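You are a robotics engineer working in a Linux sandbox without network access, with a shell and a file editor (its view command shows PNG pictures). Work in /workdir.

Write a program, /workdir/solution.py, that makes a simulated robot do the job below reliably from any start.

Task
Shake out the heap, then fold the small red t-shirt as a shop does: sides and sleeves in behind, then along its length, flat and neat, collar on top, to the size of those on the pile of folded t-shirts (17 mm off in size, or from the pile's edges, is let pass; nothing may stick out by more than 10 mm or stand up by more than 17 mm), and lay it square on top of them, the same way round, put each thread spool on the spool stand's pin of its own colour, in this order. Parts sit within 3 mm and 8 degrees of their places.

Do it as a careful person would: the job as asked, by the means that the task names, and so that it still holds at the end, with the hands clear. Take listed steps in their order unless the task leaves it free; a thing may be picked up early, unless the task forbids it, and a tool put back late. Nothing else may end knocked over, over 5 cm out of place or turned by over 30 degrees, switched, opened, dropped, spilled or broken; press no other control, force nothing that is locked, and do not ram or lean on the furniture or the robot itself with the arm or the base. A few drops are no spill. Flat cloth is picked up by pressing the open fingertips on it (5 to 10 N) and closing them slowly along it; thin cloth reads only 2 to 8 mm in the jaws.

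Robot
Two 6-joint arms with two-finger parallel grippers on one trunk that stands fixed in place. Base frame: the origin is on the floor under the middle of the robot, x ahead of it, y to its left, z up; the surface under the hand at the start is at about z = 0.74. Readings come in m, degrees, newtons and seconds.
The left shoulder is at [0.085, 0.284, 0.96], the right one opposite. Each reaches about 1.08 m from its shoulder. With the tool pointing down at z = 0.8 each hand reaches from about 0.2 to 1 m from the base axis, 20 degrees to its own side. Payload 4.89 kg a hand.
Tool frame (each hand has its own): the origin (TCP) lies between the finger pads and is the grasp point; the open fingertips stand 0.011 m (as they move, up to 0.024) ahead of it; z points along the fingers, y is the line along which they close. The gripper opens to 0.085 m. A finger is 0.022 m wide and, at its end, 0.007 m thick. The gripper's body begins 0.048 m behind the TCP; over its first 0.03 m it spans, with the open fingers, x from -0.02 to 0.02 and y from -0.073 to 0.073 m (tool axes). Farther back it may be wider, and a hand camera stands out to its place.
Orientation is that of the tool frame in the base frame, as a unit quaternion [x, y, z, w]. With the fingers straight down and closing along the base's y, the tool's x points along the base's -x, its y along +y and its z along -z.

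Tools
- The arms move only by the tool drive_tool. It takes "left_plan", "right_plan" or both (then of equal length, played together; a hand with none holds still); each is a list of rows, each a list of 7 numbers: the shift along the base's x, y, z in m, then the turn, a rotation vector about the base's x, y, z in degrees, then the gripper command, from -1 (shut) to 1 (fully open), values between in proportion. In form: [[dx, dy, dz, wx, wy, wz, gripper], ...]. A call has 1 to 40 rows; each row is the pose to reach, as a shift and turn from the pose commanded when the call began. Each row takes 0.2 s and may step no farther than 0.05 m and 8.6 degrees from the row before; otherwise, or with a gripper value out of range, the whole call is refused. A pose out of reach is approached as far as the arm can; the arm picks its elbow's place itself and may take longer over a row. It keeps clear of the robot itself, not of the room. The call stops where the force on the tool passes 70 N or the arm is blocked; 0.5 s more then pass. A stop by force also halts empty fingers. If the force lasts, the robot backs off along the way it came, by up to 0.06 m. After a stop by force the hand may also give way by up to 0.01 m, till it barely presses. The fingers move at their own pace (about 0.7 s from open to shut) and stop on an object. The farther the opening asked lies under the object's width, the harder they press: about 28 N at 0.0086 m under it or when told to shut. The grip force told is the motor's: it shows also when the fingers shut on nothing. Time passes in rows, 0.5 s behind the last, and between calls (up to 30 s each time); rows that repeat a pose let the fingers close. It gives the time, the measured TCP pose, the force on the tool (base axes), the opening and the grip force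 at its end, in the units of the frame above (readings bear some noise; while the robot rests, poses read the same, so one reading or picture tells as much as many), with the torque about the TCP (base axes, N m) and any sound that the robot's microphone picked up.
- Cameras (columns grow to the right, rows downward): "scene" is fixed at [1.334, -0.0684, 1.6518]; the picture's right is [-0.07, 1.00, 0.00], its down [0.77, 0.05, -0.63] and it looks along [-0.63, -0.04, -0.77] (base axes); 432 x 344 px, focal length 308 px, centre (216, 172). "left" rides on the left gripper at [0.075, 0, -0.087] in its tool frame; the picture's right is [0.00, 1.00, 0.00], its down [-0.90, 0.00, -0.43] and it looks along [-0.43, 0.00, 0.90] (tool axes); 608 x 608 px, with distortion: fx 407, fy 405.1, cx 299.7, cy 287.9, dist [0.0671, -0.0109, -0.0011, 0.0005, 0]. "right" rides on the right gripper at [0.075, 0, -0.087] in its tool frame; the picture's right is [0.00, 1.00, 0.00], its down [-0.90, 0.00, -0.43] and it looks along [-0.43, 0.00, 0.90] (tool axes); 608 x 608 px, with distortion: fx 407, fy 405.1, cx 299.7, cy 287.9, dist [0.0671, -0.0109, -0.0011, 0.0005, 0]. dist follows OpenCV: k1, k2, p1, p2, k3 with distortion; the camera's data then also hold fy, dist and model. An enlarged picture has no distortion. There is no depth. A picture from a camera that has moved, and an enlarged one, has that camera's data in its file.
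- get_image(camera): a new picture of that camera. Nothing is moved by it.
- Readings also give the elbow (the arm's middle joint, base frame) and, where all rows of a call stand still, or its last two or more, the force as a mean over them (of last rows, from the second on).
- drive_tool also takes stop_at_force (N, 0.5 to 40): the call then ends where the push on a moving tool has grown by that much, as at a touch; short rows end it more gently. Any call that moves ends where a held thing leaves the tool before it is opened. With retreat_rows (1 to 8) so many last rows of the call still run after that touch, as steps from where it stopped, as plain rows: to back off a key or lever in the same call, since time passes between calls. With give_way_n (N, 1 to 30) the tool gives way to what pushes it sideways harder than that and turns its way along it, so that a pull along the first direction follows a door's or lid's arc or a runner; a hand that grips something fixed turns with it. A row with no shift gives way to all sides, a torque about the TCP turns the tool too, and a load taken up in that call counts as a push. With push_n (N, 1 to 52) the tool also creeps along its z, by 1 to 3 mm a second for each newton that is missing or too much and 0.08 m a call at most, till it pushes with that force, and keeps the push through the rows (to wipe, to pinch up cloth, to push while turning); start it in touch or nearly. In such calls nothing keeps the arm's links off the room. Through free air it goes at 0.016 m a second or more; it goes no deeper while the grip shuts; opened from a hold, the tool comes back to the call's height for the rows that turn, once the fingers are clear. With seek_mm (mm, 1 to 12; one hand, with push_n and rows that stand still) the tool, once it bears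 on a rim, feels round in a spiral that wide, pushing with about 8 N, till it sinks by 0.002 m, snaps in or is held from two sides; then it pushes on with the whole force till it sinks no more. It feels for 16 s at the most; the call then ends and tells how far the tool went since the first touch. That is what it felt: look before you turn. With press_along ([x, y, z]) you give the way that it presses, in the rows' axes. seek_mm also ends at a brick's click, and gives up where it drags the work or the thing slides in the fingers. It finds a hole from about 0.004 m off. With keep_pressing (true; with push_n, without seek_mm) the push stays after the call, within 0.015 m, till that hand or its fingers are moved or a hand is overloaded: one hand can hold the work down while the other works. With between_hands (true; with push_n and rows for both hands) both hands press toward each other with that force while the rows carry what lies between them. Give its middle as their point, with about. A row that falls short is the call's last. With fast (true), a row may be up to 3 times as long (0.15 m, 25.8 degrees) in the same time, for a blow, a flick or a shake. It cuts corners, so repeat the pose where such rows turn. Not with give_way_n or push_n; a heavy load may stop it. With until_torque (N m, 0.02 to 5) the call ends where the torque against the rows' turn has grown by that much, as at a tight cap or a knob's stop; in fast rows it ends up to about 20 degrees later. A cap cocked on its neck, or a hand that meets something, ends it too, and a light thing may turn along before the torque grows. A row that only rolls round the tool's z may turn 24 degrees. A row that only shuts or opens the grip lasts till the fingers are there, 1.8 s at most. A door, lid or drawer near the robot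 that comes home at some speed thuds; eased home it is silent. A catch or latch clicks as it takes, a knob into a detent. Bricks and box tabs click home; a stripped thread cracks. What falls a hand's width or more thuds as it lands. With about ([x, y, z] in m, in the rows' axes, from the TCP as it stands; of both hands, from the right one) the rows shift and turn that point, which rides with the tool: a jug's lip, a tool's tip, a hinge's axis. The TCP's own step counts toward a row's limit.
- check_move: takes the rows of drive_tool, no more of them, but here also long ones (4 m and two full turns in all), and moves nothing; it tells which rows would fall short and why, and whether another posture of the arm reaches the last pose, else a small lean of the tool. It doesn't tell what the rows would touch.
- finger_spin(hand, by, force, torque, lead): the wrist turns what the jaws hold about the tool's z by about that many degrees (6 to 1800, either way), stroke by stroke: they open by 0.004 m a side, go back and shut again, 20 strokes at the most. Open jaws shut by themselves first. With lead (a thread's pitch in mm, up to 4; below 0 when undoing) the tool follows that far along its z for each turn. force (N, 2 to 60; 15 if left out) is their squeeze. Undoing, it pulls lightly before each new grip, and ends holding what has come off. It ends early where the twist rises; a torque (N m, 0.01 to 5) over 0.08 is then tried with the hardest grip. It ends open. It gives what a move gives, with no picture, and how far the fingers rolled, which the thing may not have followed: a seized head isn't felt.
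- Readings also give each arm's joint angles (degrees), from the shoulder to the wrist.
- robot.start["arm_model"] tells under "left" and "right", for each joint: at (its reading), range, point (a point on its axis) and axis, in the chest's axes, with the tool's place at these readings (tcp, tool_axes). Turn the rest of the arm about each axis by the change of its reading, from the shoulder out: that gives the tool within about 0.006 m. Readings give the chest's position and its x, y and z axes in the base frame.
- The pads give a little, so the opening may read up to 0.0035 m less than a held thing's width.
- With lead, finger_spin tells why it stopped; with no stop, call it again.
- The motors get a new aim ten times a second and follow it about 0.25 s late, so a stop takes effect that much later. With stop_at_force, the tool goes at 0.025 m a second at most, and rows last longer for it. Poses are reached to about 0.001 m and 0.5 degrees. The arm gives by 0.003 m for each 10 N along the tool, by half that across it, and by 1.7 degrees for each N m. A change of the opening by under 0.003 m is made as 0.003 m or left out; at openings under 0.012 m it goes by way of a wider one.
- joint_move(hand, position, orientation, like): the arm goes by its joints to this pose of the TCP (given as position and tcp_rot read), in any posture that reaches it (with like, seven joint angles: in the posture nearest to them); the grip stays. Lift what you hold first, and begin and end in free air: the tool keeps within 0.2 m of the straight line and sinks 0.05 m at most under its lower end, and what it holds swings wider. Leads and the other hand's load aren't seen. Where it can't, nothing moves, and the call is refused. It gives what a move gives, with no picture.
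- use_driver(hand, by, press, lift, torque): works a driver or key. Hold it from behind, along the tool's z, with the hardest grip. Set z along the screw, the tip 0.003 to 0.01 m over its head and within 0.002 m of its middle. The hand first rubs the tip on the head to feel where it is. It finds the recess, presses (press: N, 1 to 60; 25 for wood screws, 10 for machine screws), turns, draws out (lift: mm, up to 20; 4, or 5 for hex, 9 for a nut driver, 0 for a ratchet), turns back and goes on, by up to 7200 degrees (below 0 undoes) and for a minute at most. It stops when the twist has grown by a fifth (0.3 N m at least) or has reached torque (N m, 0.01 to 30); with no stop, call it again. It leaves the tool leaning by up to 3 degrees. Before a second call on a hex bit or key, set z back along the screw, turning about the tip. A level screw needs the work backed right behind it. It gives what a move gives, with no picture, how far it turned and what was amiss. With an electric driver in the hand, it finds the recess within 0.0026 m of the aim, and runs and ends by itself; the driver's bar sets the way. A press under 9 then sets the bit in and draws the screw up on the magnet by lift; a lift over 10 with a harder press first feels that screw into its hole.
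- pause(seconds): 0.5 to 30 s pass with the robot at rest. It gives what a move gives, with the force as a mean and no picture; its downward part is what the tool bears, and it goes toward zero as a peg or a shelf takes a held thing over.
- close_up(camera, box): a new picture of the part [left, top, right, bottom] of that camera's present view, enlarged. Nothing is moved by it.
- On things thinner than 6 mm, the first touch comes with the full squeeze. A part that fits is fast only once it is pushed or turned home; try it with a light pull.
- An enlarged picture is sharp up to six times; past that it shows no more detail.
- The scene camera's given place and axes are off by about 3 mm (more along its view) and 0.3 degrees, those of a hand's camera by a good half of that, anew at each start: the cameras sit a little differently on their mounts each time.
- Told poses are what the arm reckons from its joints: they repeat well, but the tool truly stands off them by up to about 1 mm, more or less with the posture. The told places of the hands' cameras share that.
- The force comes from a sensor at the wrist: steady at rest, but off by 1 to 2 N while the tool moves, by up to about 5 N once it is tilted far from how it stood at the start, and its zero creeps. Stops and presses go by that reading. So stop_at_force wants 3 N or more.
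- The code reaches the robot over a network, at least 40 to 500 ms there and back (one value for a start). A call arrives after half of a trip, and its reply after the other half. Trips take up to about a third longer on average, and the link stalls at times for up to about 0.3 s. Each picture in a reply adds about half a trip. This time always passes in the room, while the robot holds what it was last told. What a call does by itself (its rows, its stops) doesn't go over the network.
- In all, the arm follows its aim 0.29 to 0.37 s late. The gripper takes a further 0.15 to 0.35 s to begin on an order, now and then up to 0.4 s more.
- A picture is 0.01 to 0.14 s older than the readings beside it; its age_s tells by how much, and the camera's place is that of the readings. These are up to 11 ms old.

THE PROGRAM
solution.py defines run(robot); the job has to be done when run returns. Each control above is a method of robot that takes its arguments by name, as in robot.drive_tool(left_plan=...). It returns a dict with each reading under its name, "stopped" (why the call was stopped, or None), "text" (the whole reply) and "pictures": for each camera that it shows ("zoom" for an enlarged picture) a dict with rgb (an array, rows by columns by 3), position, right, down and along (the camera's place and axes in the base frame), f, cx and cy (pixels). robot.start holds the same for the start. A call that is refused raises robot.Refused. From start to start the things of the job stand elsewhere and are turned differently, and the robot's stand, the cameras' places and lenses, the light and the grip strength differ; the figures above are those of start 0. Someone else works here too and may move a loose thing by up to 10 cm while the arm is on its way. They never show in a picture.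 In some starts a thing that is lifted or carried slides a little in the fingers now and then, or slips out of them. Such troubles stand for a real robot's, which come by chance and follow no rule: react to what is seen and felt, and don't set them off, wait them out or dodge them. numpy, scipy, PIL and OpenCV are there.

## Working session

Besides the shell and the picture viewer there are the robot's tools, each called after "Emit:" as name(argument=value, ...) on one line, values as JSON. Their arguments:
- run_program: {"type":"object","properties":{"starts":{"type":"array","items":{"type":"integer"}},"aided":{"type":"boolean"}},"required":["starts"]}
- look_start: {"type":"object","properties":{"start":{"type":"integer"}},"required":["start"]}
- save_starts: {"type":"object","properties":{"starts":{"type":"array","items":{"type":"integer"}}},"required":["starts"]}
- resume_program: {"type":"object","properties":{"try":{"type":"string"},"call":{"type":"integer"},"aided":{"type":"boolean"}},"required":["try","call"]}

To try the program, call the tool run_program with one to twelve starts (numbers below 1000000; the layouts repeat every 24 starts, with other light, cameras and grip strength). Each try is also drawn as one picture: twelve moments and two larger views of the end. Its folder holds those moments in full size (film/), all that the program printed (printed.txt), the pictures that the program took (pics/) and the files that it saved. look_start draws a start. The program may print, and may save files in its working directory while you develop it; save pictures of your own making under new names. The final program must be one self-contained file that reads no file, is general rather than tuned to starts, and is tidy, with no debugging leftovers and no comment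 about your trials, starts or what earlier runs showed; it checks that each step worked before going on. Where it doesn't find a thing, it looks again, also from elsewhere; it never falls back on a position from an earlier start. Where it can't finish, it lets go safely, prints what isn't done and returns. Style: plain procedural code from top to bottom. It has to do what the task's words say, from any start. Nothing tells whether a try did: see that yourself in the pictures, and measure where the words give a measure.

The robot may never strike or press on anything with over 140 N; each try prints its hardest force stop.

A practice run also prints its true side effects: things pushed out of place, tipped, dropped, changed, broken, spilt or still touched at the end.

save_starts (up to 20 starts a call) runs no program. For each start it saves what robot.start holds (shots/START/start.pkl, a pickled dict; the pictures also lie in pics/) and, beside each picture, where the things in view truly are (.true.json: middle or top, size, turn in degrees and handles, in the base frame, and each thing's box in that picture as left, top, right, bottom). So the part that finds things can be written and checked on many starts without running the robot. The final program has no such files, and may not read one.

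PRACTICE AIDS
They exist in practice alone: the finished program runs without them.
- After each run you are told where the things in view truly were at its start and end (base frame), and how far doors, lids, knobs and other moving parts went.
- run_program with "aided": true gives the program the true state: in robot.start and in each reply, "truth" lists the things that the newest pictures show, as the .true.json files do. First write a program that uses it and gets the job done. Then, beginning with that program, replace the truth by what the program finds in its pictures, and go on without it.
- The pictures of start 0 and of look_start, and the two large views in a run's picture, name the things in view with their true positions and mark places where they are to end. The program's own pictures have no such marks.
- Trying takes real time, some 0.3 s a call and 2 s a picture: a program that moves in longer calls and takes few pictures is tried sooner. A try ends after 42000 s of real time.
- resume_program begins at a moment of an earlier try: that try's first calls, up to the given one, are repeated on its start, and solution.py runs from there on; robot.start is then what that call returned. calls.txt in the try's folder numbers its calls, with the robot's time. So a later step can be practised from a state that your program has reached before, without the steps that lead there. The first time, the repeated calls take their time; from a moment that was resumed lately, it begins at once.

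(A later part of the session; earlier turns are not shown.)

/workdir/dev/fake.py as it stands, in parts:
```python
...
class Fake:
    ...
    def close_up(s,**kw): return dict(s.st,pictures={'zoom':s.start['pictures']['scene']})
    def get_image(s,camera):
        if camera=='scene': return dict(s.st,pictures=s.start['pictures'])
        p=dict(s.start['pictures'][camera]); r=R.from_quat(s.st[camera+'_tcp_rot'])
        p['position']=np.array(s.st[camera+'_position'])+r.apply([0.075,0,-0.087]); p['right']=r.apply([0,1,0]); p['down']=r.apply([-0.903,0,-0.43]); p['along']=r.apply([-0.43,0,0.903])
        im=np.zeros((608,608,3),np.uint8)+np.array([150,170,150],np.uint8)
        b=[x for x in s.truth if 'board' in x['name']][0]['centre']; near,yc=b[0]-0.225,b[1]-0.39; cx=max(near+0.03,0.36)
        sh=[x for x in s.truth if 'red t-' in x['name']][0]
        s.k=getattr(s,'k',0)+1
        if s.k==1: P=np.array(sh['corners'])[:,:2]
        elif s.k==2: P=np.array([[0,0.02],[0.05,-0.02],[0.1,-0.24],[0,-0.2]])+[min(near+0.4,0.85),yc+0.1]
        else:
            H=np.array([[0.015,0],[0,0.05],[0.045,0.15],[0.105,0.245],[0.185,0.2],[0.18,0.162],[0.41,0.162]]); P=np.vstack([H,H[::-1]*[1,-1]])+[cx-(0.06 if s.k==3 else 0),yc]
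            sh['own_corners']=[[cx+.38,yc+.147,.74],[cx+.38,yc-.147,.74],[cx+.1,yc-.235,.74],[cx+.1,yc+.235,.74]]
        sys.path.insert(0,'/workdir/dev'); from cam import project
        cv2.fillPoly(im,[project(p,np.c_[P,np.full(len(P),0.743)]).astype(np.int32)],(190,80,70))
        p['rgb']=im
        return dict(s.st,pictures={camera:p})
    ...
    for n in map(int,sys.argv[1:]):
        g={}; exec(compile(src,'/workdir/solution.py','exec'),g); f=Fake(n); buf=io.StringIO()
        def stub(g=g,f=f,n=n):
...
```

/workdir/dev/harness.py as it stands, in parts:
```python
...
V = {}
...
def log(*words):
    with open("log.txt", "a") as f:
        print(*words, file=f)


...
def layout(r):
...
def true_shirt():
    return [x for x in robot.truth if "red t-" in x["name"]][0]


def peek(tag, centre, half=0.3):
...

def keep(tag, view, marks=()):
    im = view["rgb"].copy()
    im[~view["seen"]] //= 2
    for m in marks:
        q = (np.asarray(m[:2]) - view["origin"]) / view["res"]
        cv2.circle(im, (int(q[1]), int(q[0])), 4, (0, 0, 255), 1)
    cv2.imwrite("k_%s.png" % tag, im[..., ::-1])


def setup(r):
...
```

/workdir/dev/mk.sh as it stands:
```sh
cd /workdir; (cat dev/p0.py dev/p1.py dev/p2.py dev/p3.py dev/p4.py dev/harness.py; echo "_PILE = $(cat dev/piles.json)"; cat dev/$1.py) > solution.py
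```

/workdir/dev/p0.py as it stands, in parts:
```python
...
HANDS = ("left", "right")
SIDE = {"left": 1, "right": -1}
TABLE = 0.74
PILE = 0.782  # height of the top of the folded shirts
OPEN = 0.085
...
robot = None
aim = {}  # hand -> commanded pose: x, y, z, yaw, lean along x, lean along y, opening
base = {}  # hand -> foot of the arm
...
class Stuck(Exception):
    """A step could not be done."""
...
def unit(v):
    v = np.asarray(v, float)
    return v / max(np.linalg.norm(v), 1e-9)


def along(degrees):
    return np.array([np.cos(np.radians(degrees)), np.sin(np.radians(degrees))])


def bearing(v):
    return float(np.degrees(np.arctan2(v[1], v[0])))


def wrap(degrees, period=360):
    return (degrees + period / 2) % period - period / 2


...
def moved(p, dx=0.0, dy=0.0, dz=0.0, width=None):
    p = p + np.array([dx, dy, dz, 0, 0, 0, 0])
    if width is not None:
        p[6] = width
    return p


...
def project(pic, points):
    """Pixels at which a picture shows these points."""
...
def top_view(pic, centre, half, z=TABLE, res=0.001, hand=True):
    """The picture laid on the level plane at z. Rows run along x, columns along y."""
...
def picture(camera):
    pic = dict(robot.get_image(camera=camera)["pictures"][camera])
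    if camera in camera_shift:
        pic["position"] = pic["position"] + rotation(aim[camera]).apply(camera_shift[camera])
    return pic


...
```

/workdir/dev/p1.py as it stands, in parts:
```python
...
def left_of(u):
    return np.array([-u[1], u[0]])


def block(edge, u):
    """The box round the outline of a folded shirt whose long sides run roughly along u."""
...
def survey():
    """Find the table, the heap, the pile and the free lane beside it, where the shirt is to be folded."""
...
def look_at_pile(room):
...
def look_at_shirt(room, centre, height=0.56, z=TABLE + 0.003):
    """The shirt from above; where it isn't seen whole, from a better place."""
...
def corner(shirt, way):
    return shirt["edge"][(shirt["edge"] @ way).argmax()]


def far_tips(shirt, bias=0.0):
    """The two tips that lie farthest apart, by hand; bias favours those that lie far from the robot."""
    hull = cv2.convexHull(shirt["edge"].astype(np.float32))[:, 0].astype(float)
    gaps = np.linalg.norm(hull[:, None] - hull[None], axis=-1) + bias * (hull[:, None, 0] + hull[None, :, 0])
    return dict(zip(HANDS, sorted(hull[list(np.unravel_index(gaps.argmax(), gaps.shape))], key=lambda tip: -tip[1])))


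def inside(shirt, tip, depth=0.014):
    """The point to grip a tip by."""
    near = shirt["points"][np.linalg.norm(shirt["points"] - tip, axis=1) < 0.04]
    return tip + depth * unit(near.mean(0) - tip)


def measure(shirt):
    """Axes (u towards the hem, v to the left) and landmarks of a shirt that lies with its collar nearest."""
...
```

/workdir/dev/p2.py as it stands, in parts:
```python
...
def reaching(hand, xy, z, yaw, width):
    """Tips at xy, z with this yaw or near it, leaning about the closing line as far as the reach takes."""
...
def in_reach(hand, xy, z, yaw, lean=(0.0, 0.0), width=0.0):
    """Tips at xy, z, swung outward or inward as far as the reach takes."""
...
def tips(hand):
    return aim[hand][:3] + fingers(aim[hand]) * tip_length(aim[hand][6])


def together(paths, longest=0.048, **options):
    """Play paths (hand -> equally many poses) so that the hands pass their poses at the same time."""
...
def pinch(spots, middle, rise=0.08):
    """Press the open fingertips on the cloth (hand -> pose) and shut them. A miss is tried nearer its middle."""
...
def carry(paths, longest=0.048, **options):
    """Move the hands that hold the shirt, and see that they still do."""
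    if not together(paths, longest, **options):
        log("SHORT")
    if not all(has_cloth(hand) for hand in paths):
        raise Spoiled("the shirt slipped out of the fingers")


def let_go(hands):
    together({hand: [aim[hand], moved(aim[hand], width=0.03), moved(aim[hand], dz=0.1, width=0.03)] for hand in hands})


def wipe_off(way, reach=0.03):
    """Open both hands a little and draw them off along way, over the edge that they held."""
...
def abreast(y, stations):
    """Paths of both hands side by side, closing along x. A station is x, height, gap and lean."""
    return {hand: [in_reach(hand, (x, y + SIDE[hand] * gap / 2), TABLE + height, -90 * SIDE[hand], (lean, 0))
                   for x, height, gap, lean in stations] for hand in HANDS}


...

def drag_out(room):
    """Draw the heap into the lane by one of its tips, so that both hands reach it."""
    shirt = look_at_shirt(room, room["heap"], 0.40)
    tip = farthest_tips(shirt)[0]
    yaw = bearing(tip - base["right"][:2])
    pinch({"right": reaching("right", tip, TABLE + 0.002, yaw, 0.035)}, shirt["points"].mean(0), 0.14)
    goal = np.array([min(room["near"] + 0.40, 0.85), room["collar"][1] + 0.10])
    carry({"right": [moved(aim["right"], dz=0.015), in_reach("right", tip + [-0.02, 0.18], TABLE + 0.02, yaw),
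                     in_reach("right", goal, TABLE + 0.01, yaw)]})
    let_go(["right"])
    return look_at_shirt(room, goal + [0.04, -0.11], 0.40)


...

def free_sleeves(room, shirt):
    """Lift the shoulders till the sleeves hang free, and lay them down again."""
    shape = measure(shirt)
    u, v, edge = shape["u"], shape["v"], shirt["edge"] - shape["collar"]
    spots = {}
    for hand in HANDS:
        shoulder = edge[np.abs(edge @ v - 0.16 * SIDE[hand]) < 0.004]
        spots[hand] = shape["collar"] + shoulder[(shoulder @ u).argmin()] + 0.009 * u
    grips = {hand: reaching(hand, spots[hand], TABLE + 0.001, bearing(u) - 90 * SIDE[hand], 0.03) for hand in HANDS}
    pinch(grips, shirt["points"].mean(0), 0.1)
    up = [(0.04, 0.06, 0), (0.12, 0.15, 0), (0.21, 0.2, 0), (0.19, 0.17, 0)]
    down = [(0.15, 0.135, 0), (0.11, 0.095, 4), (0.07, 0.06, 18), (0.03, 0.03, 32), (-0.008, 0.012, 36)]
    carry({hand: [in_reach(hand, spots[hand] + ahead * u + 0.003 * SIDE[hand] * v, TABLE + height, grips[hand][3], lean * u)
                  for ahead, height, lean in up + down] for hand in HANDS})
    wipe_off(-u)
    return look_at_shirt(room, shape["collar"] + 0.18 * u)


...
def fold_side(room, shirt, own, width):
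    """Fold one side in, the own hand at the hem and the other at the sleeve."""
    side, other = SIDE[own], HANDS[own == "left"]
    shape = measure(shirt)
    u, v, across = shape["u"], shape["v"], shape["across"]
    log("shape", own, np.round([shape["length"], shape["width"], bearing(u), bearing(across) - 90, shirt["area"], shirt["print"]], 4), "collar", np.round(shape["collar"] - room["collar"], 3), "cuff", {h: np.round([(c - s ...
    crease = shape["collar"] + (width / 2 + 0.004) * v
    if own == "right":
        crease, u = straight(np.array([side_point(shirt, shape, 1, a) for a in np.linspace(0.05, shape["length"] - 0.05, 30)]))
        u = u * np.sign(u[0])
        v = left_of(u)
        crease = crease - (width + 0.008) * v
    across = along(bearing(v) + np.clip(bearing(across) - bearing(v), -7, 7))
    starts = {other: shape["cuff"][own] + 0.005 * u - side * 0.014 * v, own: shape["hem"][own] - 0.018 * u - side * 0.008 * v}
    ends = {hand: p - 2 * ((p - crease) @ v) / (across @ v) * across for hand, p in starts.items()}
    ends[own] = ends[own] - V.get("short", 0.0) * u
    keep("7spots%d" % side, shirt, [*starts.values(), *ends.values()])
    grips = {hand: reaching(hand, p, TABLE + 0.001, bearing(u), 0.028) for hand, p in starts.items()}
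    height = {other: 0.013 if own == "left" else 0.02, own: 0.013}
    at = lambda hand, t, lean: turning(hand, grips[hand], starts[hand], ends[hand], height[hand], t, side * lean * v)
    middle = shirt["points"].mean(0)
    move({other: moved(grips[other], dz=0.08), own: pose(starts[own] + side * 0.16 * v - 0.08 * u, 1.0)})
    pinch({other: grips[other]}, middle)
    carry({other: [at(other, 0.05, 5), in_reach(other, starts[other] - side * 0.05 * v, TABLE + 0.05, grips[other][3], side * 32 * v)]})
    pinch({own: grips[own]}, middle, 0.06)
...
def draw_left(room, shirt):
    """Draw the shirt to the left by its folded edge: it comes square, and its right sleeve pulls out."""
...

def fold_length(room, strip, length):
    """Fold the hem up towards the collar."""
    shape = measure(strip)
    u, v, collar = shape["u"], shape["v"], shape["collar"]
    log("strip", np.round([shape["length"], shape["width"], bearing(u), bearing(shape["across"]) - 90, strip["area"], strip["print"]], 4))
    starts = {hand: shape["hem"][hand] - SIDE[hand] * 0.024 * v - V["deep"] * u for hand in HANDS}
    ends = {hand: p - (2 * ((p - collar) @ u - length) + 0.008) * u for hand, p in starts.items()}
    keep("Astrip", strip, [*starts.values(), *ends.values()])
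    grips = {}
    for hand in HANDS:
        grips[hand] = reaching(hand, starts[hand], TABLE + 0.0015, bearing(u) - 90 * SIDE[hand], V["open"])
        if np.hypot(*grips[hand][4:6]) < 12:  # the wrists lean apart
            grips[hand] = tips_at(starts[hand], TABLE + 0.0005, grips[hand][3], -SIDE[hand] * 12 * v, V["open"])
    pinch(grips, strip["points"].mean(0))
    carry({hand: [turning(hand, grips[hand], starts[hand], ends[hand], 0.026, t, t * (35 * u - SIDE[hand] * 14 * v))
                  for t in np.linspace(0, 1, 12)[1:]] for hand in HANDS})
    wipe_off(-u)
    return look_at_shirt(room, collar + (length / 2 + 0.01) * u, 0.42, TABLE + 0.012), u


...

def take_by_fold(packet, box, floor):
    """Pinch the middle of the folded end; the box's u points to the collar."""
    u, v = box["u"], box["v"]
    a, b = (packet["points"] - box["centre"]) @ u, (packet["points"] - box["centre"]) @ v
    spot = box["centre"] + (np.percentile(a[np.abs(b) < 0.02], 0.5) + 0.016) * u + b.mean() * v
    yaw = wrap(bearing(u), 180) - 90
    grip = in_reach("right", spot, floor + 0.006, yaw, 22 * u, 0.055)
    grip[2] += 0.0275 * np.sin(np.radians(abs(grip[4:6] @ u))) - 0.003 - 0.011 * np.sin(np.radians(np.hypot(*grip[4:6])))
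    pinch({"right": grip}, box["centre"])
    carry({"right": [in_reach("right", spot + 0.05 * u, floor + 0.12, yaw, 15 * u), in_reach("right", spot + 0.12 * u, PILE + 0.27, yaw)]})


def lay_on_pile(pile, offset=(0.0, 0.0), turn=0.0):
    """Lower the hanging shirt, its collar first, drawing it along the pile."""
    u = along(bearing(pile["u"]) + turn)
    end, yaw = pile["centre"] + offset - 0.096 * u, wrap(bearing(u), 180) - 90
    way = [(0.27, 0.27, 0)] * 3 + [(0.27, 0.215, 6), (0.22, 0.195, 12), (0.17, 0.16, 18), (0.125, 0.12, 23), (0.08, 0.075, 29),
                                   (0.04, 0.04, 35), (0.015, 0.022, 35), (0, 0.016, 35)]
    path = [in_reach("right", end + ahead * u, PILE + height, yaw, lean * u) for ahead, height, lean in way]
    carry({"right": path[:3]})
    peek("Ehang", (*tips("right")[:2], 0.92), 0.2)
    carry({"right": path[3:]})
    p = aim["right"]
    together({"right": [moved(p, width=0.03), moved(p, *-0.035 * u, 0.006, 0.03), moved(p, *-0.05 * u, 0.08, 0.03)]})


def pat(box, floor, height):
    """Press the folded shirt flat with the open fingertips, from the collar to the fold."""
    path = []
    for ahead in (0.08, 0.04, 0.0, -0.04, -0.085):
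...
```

```bash
cd /workdir; python3 - <<'E'
p=open('dev/p1.py').read()
a=p.index('def far_tips'); b=p.index('def inside')
p=p[:a]+'''def far_tips(shirt):
    """Two tips that lie far apart, by hand. Of rivals for the right hand, the one farther ahead is taken."""
    hull = cv2.convexHull(shirt["edge"].astype(np.float32))[:, 0].astype(float)
    gaps = np.linalg.norm(hull[:, None] - hull[None], axis=-1)
    left = max(np.unravel_index(gaps.argmax(), gaps.shape), key=lambda k: hull[k, 1])
    return {"left": hull[left], "right": hull[(gaps[left] + 0.5 * hull[:, 0]).argmax()]}


'''+p[b:]
open('dev/p1.py','w').write(p)

p=open('dev/p2.py').read()
a=p.index('def drag_out'); b=p.index('def free_sleeves')
p=p[:a]+'''def drag_out(room, shirt):
    """Draw the shirt into the lane by one of its tips, so that both hands reach it."""
    tip = inside(shirt, far_tips(shirt)["left"])
    yaw = bearing(tip - base["right"][:2])
    pinch({"right": reaching("right", tip, TABLE + 0.002, yaw, 0.035)}, shirt["points"].mean(0), 0.14)
    goal = np.array([min(room["near"] + 0.40, 0.85), room["collar"][1] + 0.10])
    halfway = (tip[0] - 0.02, min(tip[1] + 0.18, goal[1]))
    carry({"right": [moved(aim["right"], dz=0.015), in_reach("right", halfway, TABLE + 0.02, yaw), in_reach("right", goal, TABLE + 0.01, yaw)]})
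    let_go(["right"])
    return look_at_shirt(room, goal + [0.04, -0.11], 0.40)


def take_up(shirt, spots, z, width):
    """Pinch the shirt at two spots (by hand), closing across the line between them. Tells their distance."""
    v = spots["left"] - spots["right"]
    pinch({hand: reaching(hand, spots[hand], z, bearing(-SIDE[hand] * v), width) for hand in HANDS}, shirt["points"].mean(0), 0.14)
    return np.linalg.norm(v)


def stretch(x, y, height, widest):
    """Draw the hands apart till the cloth between them is taut. Tells their distance."""
    together(abreast(y, [(x, height, widest, 0)]), 0.01, stop_at_force=3.5)
    return tips("left")[1] - tips("right")[1] - 0.012


def shake_out(room, shirt, corners):
    """Lift the shirt by two corners (by hand), shake it and lay it down with the held edge nearest."""
    x, y = room["collar"]
    spots = {hand: inside(shirt, tip) for hand, tip in corners.items()}
    keep(count("shake"), shirt, list(spots.values()))
    gap = np.clip(take_up(shirt, spots, TABLE + 0.002, 0.035), 0.2, 0.44)
    over = min(x + 0.3, 0.8)
    carry({hand: [moved(aim[hand], dz=0.04)] + path for hand, path in abreast(y, [(over, 0.35, gap, 0)]).items()})
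    gap = stretch(over, y, 0.35, 0.47)
    log("stretched", gap)
    beats = [(0.04, 0.04), (-0.04, -0.02)] * 2 + [(0.0, 0.0)]
    carry(abreast(y, [(over + dx, 0.35 + dz, gap, 0) for dx, dz in beats]), 0.14, fast=True)
    narrow = min(gap, 2 * (room["left"] - y) - 0.07, 2 * (y - room["right"]) - 0.02)
    carry(abreast(y, [(x + 0.35, 0.31, gap, 0), (x + 0.31, 0.285, gap, 0)] +
                  [(x + 0.26 - 0.23 * t, 0.26 - 0.25 * t, gap if t < 0.6 else narrow, 0) for t in np.linspace(0, 1, 6)]))
    let_go(HANDS)
    return look_at_shirt(room, (x + 0.17, y), 0.5)


def lay_flat(room, shirt, corners):
    """Lift the shirt by the corners of its hem (by hand) and draw it down flat, the collar nearest."""
    x, y = room["collar"]
    v = unit(corners["left"] - corners["right"])
    inward = left_of(v) * np.sign(left_of(v) @ (shirt["points"].mean(0) - corners["left"]))
    spots = {hand: corners[hand] - 0.022 * SIDE[hand] * v + 0.01 * inward for hand in HANDS}
    keep(count("hem"), shirt, list(spots.values()))
    log("hem width", np.linalg.norm(corners["left"] - corners["right"]), "area", shirt["area"], "print", shirt["print"])
    gap = np.clip(take_up(shirt, spots, TABLE + 0.001, 0.03) + 0.003, 0.18, 0.3)
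    carry(abreast(y, [(x + 0.2, 0.2, gap, 0), (x + 0.05, 0.43, gap, 0)]))
    if gap < 0.26:
        gap = stretch(x + 0.05, y, 0.43, 0.292)
    if V.get("beat"):
        carry(abreast(y, [(x + 0.05, 0.47, gap, 0)] + [(x + 0.05 + dx, 0.47 + dz, gap, 0) for dx, dz in [(0.04, 0.04), (-0.04, -0.02)] * 2 + [(0.0, 0.0)] * 4]), 0.14, fast=True)
    start, height = (room["near"] - 0.06, 0.27) if room["near"] > 0.37 else (0.24, 0.385)  # past the table's edge if it can
    carry(abreast(y, [(start, 0.43, gap, 0), (start, height, gap, 0)]))
    end = x + 0.407
    carry(abreast(y, [(start + (end - start) * min(1, 1.1 * t - 0.1 * t ** 4), 0.012 + (height - 0.012) * (1 - t) * (1 + 0.35 * t), gap, -30 * t)
                      for t in np.linspace(0, 1, 7)[1:]]), 0.14, fast=True)
    wipe_off((1, 0))
    return look_at_shirt(room, (x + 0.18, y))


def sleeve_spans(shape):
    return [SIDE[hand] * (shape["cuff"][hand] - shape["collar"]) @ shape["v"] for hand in HANDS]


def lies_flat(shirt):
    """Whether the shirt lies spread out on its face, the collar nearest."""
    if shirt["area"] < 0.128 or shirt["print"] is not None:
        return False
    shape = measure(shirt)
    log("flat?", np.round([shirt["area"], shape["length"], shape["width"], bearing(shape["u"]), bearing(shape["across"]) - 90, *sleeve_spans(shape)], 3))
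    return (abs(shape["length"] - 0.44) < 0.025 and abs(shape["width"] - 0.323) < 0.016 and shape["u"][0] > 0.97
            and abs(shape["across"] @ shape["u"]) < 0.15 and min(sleeve_spans(shape)) > 0.17)


def ends_of(shirt, way):
    """The corners of the edge that lies this way, by hand, such that the shirt lies ahead of the hands."""
    return {hand: corner(shirt, way - SIDE[hand] * left_of(way)) for hand in HANDS}


def open_up(room, shirt, hem_tried):
    """One step from however the shirt lies towards lying flat. Tells how it then lies, and whether the hem was taken."""
    if shirt["points"][:, 1].mean() < room["right"] + 0.05 or shirt["edge"][:, 0].max() > 1.02:
        return drag_out(room, shirt), False
    if shirt["print"] is not None:
        to_hem = shirt["print"]
        if to_hem[0] < 0.3:
            return lay_flat(room, shirt, ends_of(shirt, to_hem)), True
        to_side = left_of(to_hem) * -np.sign(left_of(to_hem)[0])  # the arms would cross, so the shirt is turned first
        return shake_out(room, shirt, ends_of(shirt, to_side)), False
    if shirt["area"] < 0.08:
        return shake_out(room, shirt, far_tips(shirt)), False
    far = {"edge": shirt["edge"][shirt["edge"][:, 0] > shirt["edge"][:, 0].max() - 0.1]}
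    corners = {hand: corner(far, [1, SIDE[hand]]) for hand in HANDS}
    if not hem_tried and abs(np.linalg.norm(corners["left"] - corners["right"]) - 0.315) < 0.03:
        return lay_flat(room, shirt, corners), True
    return shake_out(room, shirt, {hand: corner(shirt, [1, SIDE[hand]]) for hand in HANDS}), False  # turned over, its print shows


def spread(room, shirt):
    """Shake the shirt out till it lies flat on its face."""
    hem_tried = False
    for _ in range(V.get("steps", 12)):
        try:
            shirt, hem_tried = open_up(room, shirt, hem_tried)
        except Spoiled as why:
            log("SPOILED", why)
            let_go(HANDS)
            shirt = look_at_shirt(room, room["collar"] + [0.2, 0])
        if lies_flat(shirt):
            keep(count("flat"), shirt)
            return shirt
    keep(count("notflat"), shirt)
    raise Stuck("the shirt could not be spread out")


'''+p[b:]
p=p.replace('''    if not together(paths, longest, **options):
        log("SHORT")
''','''    if not together(paths, longest, **options):
        log("SHORT")
''')
p=p.replace('''    ends[own] = ends[own] - V.get("short", 0.0) * u
''','''    ends[own] = ends[own] - 0.004 * u
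''')
p=p.replace(', shirt["area"], shirt["print"]], 4)',', shirt["area"]], 4)').replace(', strip["area"], strip["print"]], 4)',', strip["area"]], 4)')
p=p.replace('''def fold_length(room, strip, length):
    """Fold the hem up towards the collar."""''','''def fold_length(room, strip):
    """Fold the hem up to the shoulders."""''')
p=p.replace('''- V["deep"] * u for hand in HANDS}
    ends = {hand: p - (2 * ((p - collar) @ u - length) + 0.008) * u for hand, p in starts.items()}''','''- 0.015 * u for hand in HANDS}
    span = max((p - collar) @ u for p in starts.values()) - V["hem"]
    ends = {hand: p - span * u for hand, p in starts.items()}''')
p=p.replace('V["open"]','0.042')
p=p.replace('collar + (length / 2 + 0.01) * u, 0.42','collar + 0.12 * u, 0.42')
a=p.index('def take_by_fold')
p=p[:a]+'''def take_by_fold(packet, box, floor):
    """Pinch the middle of the folded end and lift it; the box's u points to the collar."""
    u, v = box["u"], box["v"]
    a, b = (packet["points"] - box["centre"]) @ u, (packet["points"] - box["centre"]) @ v
    spot = box["centre"] + (np.percentile(a, 0.5) + 0.016) * u + b.mean() * v
    yaw = wrap(bearing(u), 180) - 90
    grip = in_reach("right", spot, floor + 0.006, yaw, 22 * u, 0.055)
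    grip[2] += 0.0275 * np.sin(np.radians(abs(grip[4:6] @ u))) - 0.003 - 0.011 * np.sin(np.radians(np.hypot(*grip[4:6])))
    pinch({"right": grip}, box["centre"])
    carry({"right": [in_reach("right", spot + 0.05 * u, floor + 0.12, yaw, 15 * u), in_reach("right", spot + 0.12 * u, PILE + 0.27, yaw)]}, 0.03)


def laying(pile, turn):
    """The poses that lower the hanging shirt, its collar first, and draw it along the pile."""
    u = along(bearing(pile["u"]) + turn)
    way = [(0.27, 0.27, 0), (0.27, 0.215, 6), (0.22, 0.195, 12), (0.17, 0.16, 18), (0.125, 0.12, 23), (0.08, 0.075, 29),
           (0.04, 0.04, 35), (0.015, 0.022, 35), (0, 0.016, 35)]
    return [in_reach("right", pile["centre"] - 0.096 * pile["u"] + ahead * u, PILE + height, wrap(bearing(u), 180) - 90, lean * u)
            for ahead, height, lean in way]


def pat(box, spots, floor, height):
    """Press the folded shirt flat with the open fingertips."""
    path = []
    for ahead, aside in spots:
        down = in_reach("right", box["centre"] + ahead * box["u"] + aside * box["v"], floor + height, wrap(bearing(box["u"]), 180), width=OPEN)
        path += [moved(down, dz=0.035), down, down, moved(down, dz=0.035)]
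    together({"right": [moved(path[0], dz=0.02)] + path})
'''
open('dev/p2.py','w').write(p)
h=open('dev/harness.py').read()
if 'def count' not in h:
    h=h.replace('def keep(','''def count(tag):
    V["n"] = V.get("n", 0) + 1
    return "s%02d%s" % (V["n"], tag)


def keep(''')
open('dev/harness.py','w').write(h)
E
cat > dev/e10.py <<'E'
def truth_on_pile(tag, pile):
    robot.get_image(camera="scene")
    t = true_shirt()
    f = lambda p: (int(round((np.array(p[:2]) - pile["centre"]) @ pile["u"] * 1000)), int(round((np.array(p[:2]) - pile["centre"]) @ pile["v"] * 1000)))
    log("TRUE", tag, "top", round((t["top_z"] - PILE) * 1000), "neck", f(t["neck"]), "corners", sorted(f(c) for c in t["corners"]), "hem", [f(c) for c in t["own_corners"][:2]])
    c = sorted(f(c) for c in t["corners"])
    return bearing(np.add(c[2], c[3]) / 4 + np.array(f(t["neck"])) / 2 - [-105, 0])


def report(tag, room):
    pile = room["stack"]
    s = look_at_shirt(room, room["pile"], 0.44, PILE + 0.015)
    box = block(s["edge"], pile["u"])
    d = box["centre"] - pile["centre"]
    log("RESULT", tag, "off", np.round([d @ pile["u"] * 1000, d @ pile["v"] * 1000, wrap(bearing(box["u"]) - bearing(pile["u"]))], 1), "size", np.round([box["length"] * 1000, box["width"] * 1000]))
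    truth_on_pile(tag, pile)
    v = top_view(s["pic"], pile["centre"], 0.17, PILE + 0.015, 0.0008)
    R = pile["centre"] + np.array([[a * pile["length"] / 2, b * pile["width"] / 2] for a, b in ((1, 1), (1, -1), (-1, -1), (-1, 1))]) @ np.array([pile["u"], pile["v"]])
    v["rgb"] = v["rgb"].copy()
    cv2.polylines(v["rgb"], [((R - v["origin"]) / v["res"])[:, ::-1].astype(np.int32)], True, (0, 0, 255))
    keep(tag, v)
    return s, box


def save_pic(tag, pic, **more):
    import pickle
    pickle.dump((dict(pic), more), open("p_%s.pkl" % tag, "wb"))


def scene_zoom(pile):
    pic = robot.start["pictures"]["scene"]
    c = np.array([*pile["centre"], PILE])
    uv = project(pic, c)
    r = 0.19 * pic["f"] / ((c - pic["position"]) @ pic["along"])
    box = [max(0, uv[0] - r), max(0, uv[1] - r), min(432, uv[0] + r), min(344, uv[1] + r)]
    return robot.close_up(camera="scene", box=[int(b) for b in box])["pictures"]["zoom"]


def run(r):
    setup(r)
    L = layout(r)
    k = [0, 1, 2, 3, 4, 5, 7, 8, 9, 10, 13, 20].index(L)
    V.update(hem=[0.034, 0.042][k % 2], sleeves=["no", "free", "beat"][k % 3], pat=[0.012, 0.008][k // 6])
    V["beat"] = V["sleeves"] == "beat"
    log("layout", L, V)
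    room = survey()
    log("room", room)
    shirt = spread(room, look_at_shirt(room, room["heap"], 0.40))
    if sleeve_spans(measure(shirt))[0] < 0.222 or V["sleeves"] == "free":
        log("FREE SLEEVES")
        shirt = free_sleeves(room, shirt)
    pile = room["stack"]
    shirt = fold_side(room, shirt, "left", pile["width"])
    shirt = draw_left(room, shirt)
    strip = fold_side(room, shirt, "right", pile["width"])
    look_at_pile(room)
    pile = room["stack"]
    save_pic("empty", scene_zoom(pile), pile=pile)
    packet, u = fold_length(room, strip)
    box = block(packet["edge"], -u)
    keep("Cpacket", packet)
    log("packet", np.round([box["length"], box["width"], wrap(bearing(box["u"]) - bearing(-u)), packet["area"], true_shirt()["top_z"] - TABLE], 4))
    take_by_fold(packet, box, TABLE)
    turn = 0.0
    for n in range(2):
        path = laying(pile, turn)
        carry({"right": [path[0]] * 7}, 0.025)
        peek("Ehang%d" % n, (*tips("right")[:2], 0.92), 0.2)
        carry({"right": path[1:7]})
        save_pic("own%d" % n, picture("right"), pile=pile, tips=tips("right"))
        carry({"right": path[7:]})
        save_pic("scene%d" % n, scene_zoom(pile), pile=pile, tips=tips("right"))
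        off = truth_on_pile("lay%d turn %.1f" % (n, turn), pile)
        log("ANGLE", n, round(turn, 1), round(off, 1))
        if n == 0:
            turn = -float(np.clip(off, -8, 8))
            carry({"right": path[-2::-1]}, 0.035)
    p, u = aim["right"], pile["u"]
    together({"right": [moved(p, width=0.03), moved(p, *-0.035 * u, 0.006, 0.03), moved(p, *-0.05 * u, 0.08, 0.03)]})
    s, box = report("Glaid", room)
    for spots in ([(0.07, 0), (0.035, 0), (0, 0)], [(-0.04, 0), (-0.092, 0)], [(-0.092, 0.035), (-0.092, -0.035)], [(0.035, 0.033), (0.035, -0.033)]):
        pat(box, spots, PILE, V["pat"])
        truth_on_pile("pat %s" % spots, pile)
    s, box = report("Hpatted", room)
    peek("Iend", (*pile["centre"], 0.79), 0.2)
    a, b = (s["edge"] - pile["centre"]) @ pile["u"], (s["edge"] - pile["centre"]) @ pile["v"]
    over, end, side = max(((side * b[np.abs(a - 0.05 * end) < 0.04]).max(), end, side) for end in (1, -1) for side in (1, -1))
    log("PUSH", round(over * 1000), end, side)
    at = lambda out, z: in_reach("right", pile["centre"] + 0.045 * end * pile["u"] + side * (out + 0.011) * pile["v"], z, wrap(bearing(pile["u"]), 180) - 90, width=OPEN)
    together({"right": [at(over + 0.012, PILE + 0.07), at(over + 0.012, PILE - 0.002)]})
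    together({"right": [at(over - 0.009, PILE), at(over - 0.009, PILE), at(over + 0.012, PILE), at(over + 0.012, PILE + 0.07)]}, 0.008)
    s, box = report("Jfixed", room)
    take_by_fold(s, box, PILE)
    x, y = room["collar"]
    carry({"right": [in_reach("right", (x + 0.3, y), PILE + 0.25, aim["right"][3]), in_reach("right", (x + 0.1, y), TABLE + 0.03, aim["right"][3])]})
    let_go(["right"])
    V.update(steps=5, beat=False)
    try:
        spread(room, look_at_shirt(room, (x + 0.18, y)))
        log("RESPREAD ok")
    except Stuck as why:
        log("RESPREAD", why)
E
sh dev/mk.sh e10; python3 dev/fake.py 0 3 7 2>&1 | tail -30
```

```text
Traceback (most recent call last):
  File "/workdir/dev/fake.py", line 59, in <module>
    with contextlib.redirect_stdout(buf): g['run'](f)
                                          ~~~~~~~~^^^
  File "/workdir/solution.py", line 1299, in run
    shirt = spread(room, look_at_shirt(room, room["heap"], 0.40))
  File "/workdir/solution.py", line 682, in spread
    raise Stuck("the shirt could not be spread out")
Stuck: the shirt could not be spread out
Traceback (most recent call last):
  File "/workdir/dev/fake.py", line 59, in <module>
    with contextlib.redirect_stdout(buf): g['run'](f)
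                                          ~~~~~~~~^^^
  File "/workdir/solution.py", line 1299, in run
    shirt = spread(room, look_at_shirt(room, room["heap"], 0.40))
  File "/workdir/solution.py", line 682, in spread
    raise Stuck("the shirt could not be spread out")
Stuck: the shirt could not be spread out
Traceback (most recent call last):
  File "/workdir/dev/fake.py", line 59, in <module>
    with contextlib.redirect_stdout(buf): g['run'](f)
                                          ~~~~~~~~^^^
  File "/workdir/solution.py", line 1299, in run
    shirt = spread(room, look_at_shirt(room, room["heap"], 0.40))
  File "/workdir/solution.py", line 682, in spread
    raise Stuck("the shirt could not be spread out")
Stuck: the shirt could not be spread out
0 
3 
7 
```

```bash
cd /workdir; python3 - <<'E'
f=open('dev/fake.py').read()
f=f.replace("[0.41,0.162]]","[0.44,0.162]]")
f=f.replace("        sys.path.insert(0,'/workdir/dev')","        if s.k>3 and s.st['right_position'][1]<s.pile[1]+0.12: a=np.radians(s.pile[2]); P=np.array([[-.11,-.09],[-.11,.09],[.11,.09],[.11,-.09]])@np.array([[np.cos(a),np.sin(a)],[-np.sin(a),np.cos(a)]])+s.pile[:2]\n        sys.path.insert(0,'/workdir/dev')")
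f=f.replace("f=Fake(n);","f=Fake(n); f.pile=g['_PILE'][str(n)];")
open('dev/fake.py','w').write(f)
E
python3 dev/fake.py 0 3 7 9 20 2>&1 | tail -30; grep -v "^#" /tmp/fake/log.txt | grep -v TRUTH | tail -42 | cut -c1-200
```

```text
Traceback (most recent call last):
  File "/workdir/solution.py", line 1306, in run
    strip = fold_side(room, shirt, "right", pile["width"])
  File "/workdir/solution.py", line 722, in fold_side
    grips = {hand: reaching(hand, p, TABLE + 0.001, bearing(u), 0.028) for hand, p in starts.items()}
                   ~~~~~~~~^^^^^^^^^^^^^^^^^^^^^^^^^^^^^^^^^^^^^^^^^^^
  File "/workdir/solution.py", line 475, in reaching
    raise Stuck("the shirt lies out of the %s hand's reach" % hand)
Stuck: the shirt lies out of the left hand's reach
0 ok 214.1 
3 ok 212.5 
7 ok 212.3 
9 ok 210.3 
20 
held {'left': (0.0035, 0.0)}
shift 0.04049991394689612 -0.006500086053103919
held {'left': (0.0035, 0.0), 'right': (0.0035, 0.0)}
shape right [0.44   0.326  0.     0.     0.1512] collar [0.004 0.004] cuff {'left': [0.104, 0.244], 'right': [0.104, -0.244]}
held {'left': (0.0035, 0.0)}
held {'right': (0.0035, 0.0)}
strip [ 0.441   0.325  -0.      0.      0.1513]
held {'left': (0.0035, 0.0), 'right': (0.0035, 0.0)}
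packet [0.4333 0.48   0.0778 0.1462 0.111 ]
held {'right': (0.0035, 0.0)}
TRUE lay0 turn 0.0 top 69 neck (346, -223) corners [(223, -67), (267, -288), (274, -40), (349, -249)] hem [(406, 372), (287, 103)]
ANGLE 0 0.0 -23.0
TRUE lay1 turn 8.0 top 69 neck (346, -223) corners [(223, -67), (267, -288), (274, -40), (349, -249)] hem [(406, 372), (287, 103)]
ANGLE 1 8.0 -23.0
RESULT Glaid off [-0.7 -0.  -0.1] size [194. 159.]
TRUE Glaid top 69 neck (346, -223) corners [(223, -67), (267, -288), (274, -40), (349, -249)] hem [(406, 372), (287, 103)]
TRUE pat [(0.07, 0), (0.035, 0), (0, 0)] top 69 neck (346, -223) corners [(223, -67), (267, -288), (274, -40), (349, -249)] hem [(406, 372), (287, 103)]
TRUE pat [(-0.04, 0), (-0.092, 0)] top 69 neck (346, -223) corners [(223, -67), (267, -288), (274, -40), (349, -249)] hem [(406, 372), (287, 103)]
TRUE pat [(-0.092, 0.035), (-0.092, -0.035)] top 69 neck (346, -223) corners [(223, -67), (267, -288), (274, -40), (349, -249)] hem [(406, 372), (287, 103)]
TRUE pat [(0.035, 0.033), (0.035, -0.033)] top 69 neck (346, -223) corners [(223, -67), (267, -288), (274, -40), (349, -249)] hem [(406, 372), (287, 103)]
RESULT Hpatted off [-0.7 -0.  -0.1] size [194. 159.]
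TRUE Hpatted top 69 neck (346, -223) corners [(223, -67), (267, -288), (274, -40), (349, -249)] hem [(406, 372), (287, 103)]
PUSH 80 -1 1
RESULT Jfixed off [-0.7 -0.  -0.1] size [194. 159.]
TRUE Jfixed top 69 neck (346, -223) corners [(223, -67), (267, -288), (274, -40), (349, -249)] hem [(406, 372), (287, 103)]
held {'right': (0.0035, 0.0)}
hem width 0.324 area 0.151388 print None
held {'left': (0.0035, 0.0), 'right': (0.0035, 0.0)}
flat? [ 0.151  0.441  0.325 -0.091  0.     0.243  0.245]
RESPREAD ok
layout 20 {'hem': 0.042, 'sleeves': 'beat', 'pat': 0.008, 'beat': True}
room {'low': array([ 0.256, -0.9  ]), 'high': array([0.928, 0.272]), 'heap': array([ 0.77156915, -0.73874174]), 'pile': array([ 0.39 , -0.686]), 'near': 0.23, 'right': -0.555, 'left': -0.085, 'rest': 
held {'right': (0.0035, 0.0)}
held {'left': (0.0035, 0.0), 'right': (0.0035, 0.0)}
stretched 0.458
flat? [0.151 0.441 0.325 0.007 0.    0.244 0.244]
shape left [4.410e-01 3.250e-01 6.900e-03 1.000e-04 1.511e-01] collar [ 0.014 -0.016] cuff {'left': [0.104, 0.244], 'right': [0.104, -0.244]}
held {'right': (0.0035, 0.0)}
held {'left': (0.0035, 0.0)}
shift 0.06052108351429614 0.011521083514296093
held {'left': (0.0035, 0.0), 'right': (0.0035, 0.0)}
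shape right [ 4.410e-01  3.240e-01 -3.000e-04 -3.184e-01  1.511e-01] collar [ 0.015 -0.015] cuff {'left': [0.104, 0.244], 'right': [0.104, -0.244]}
```

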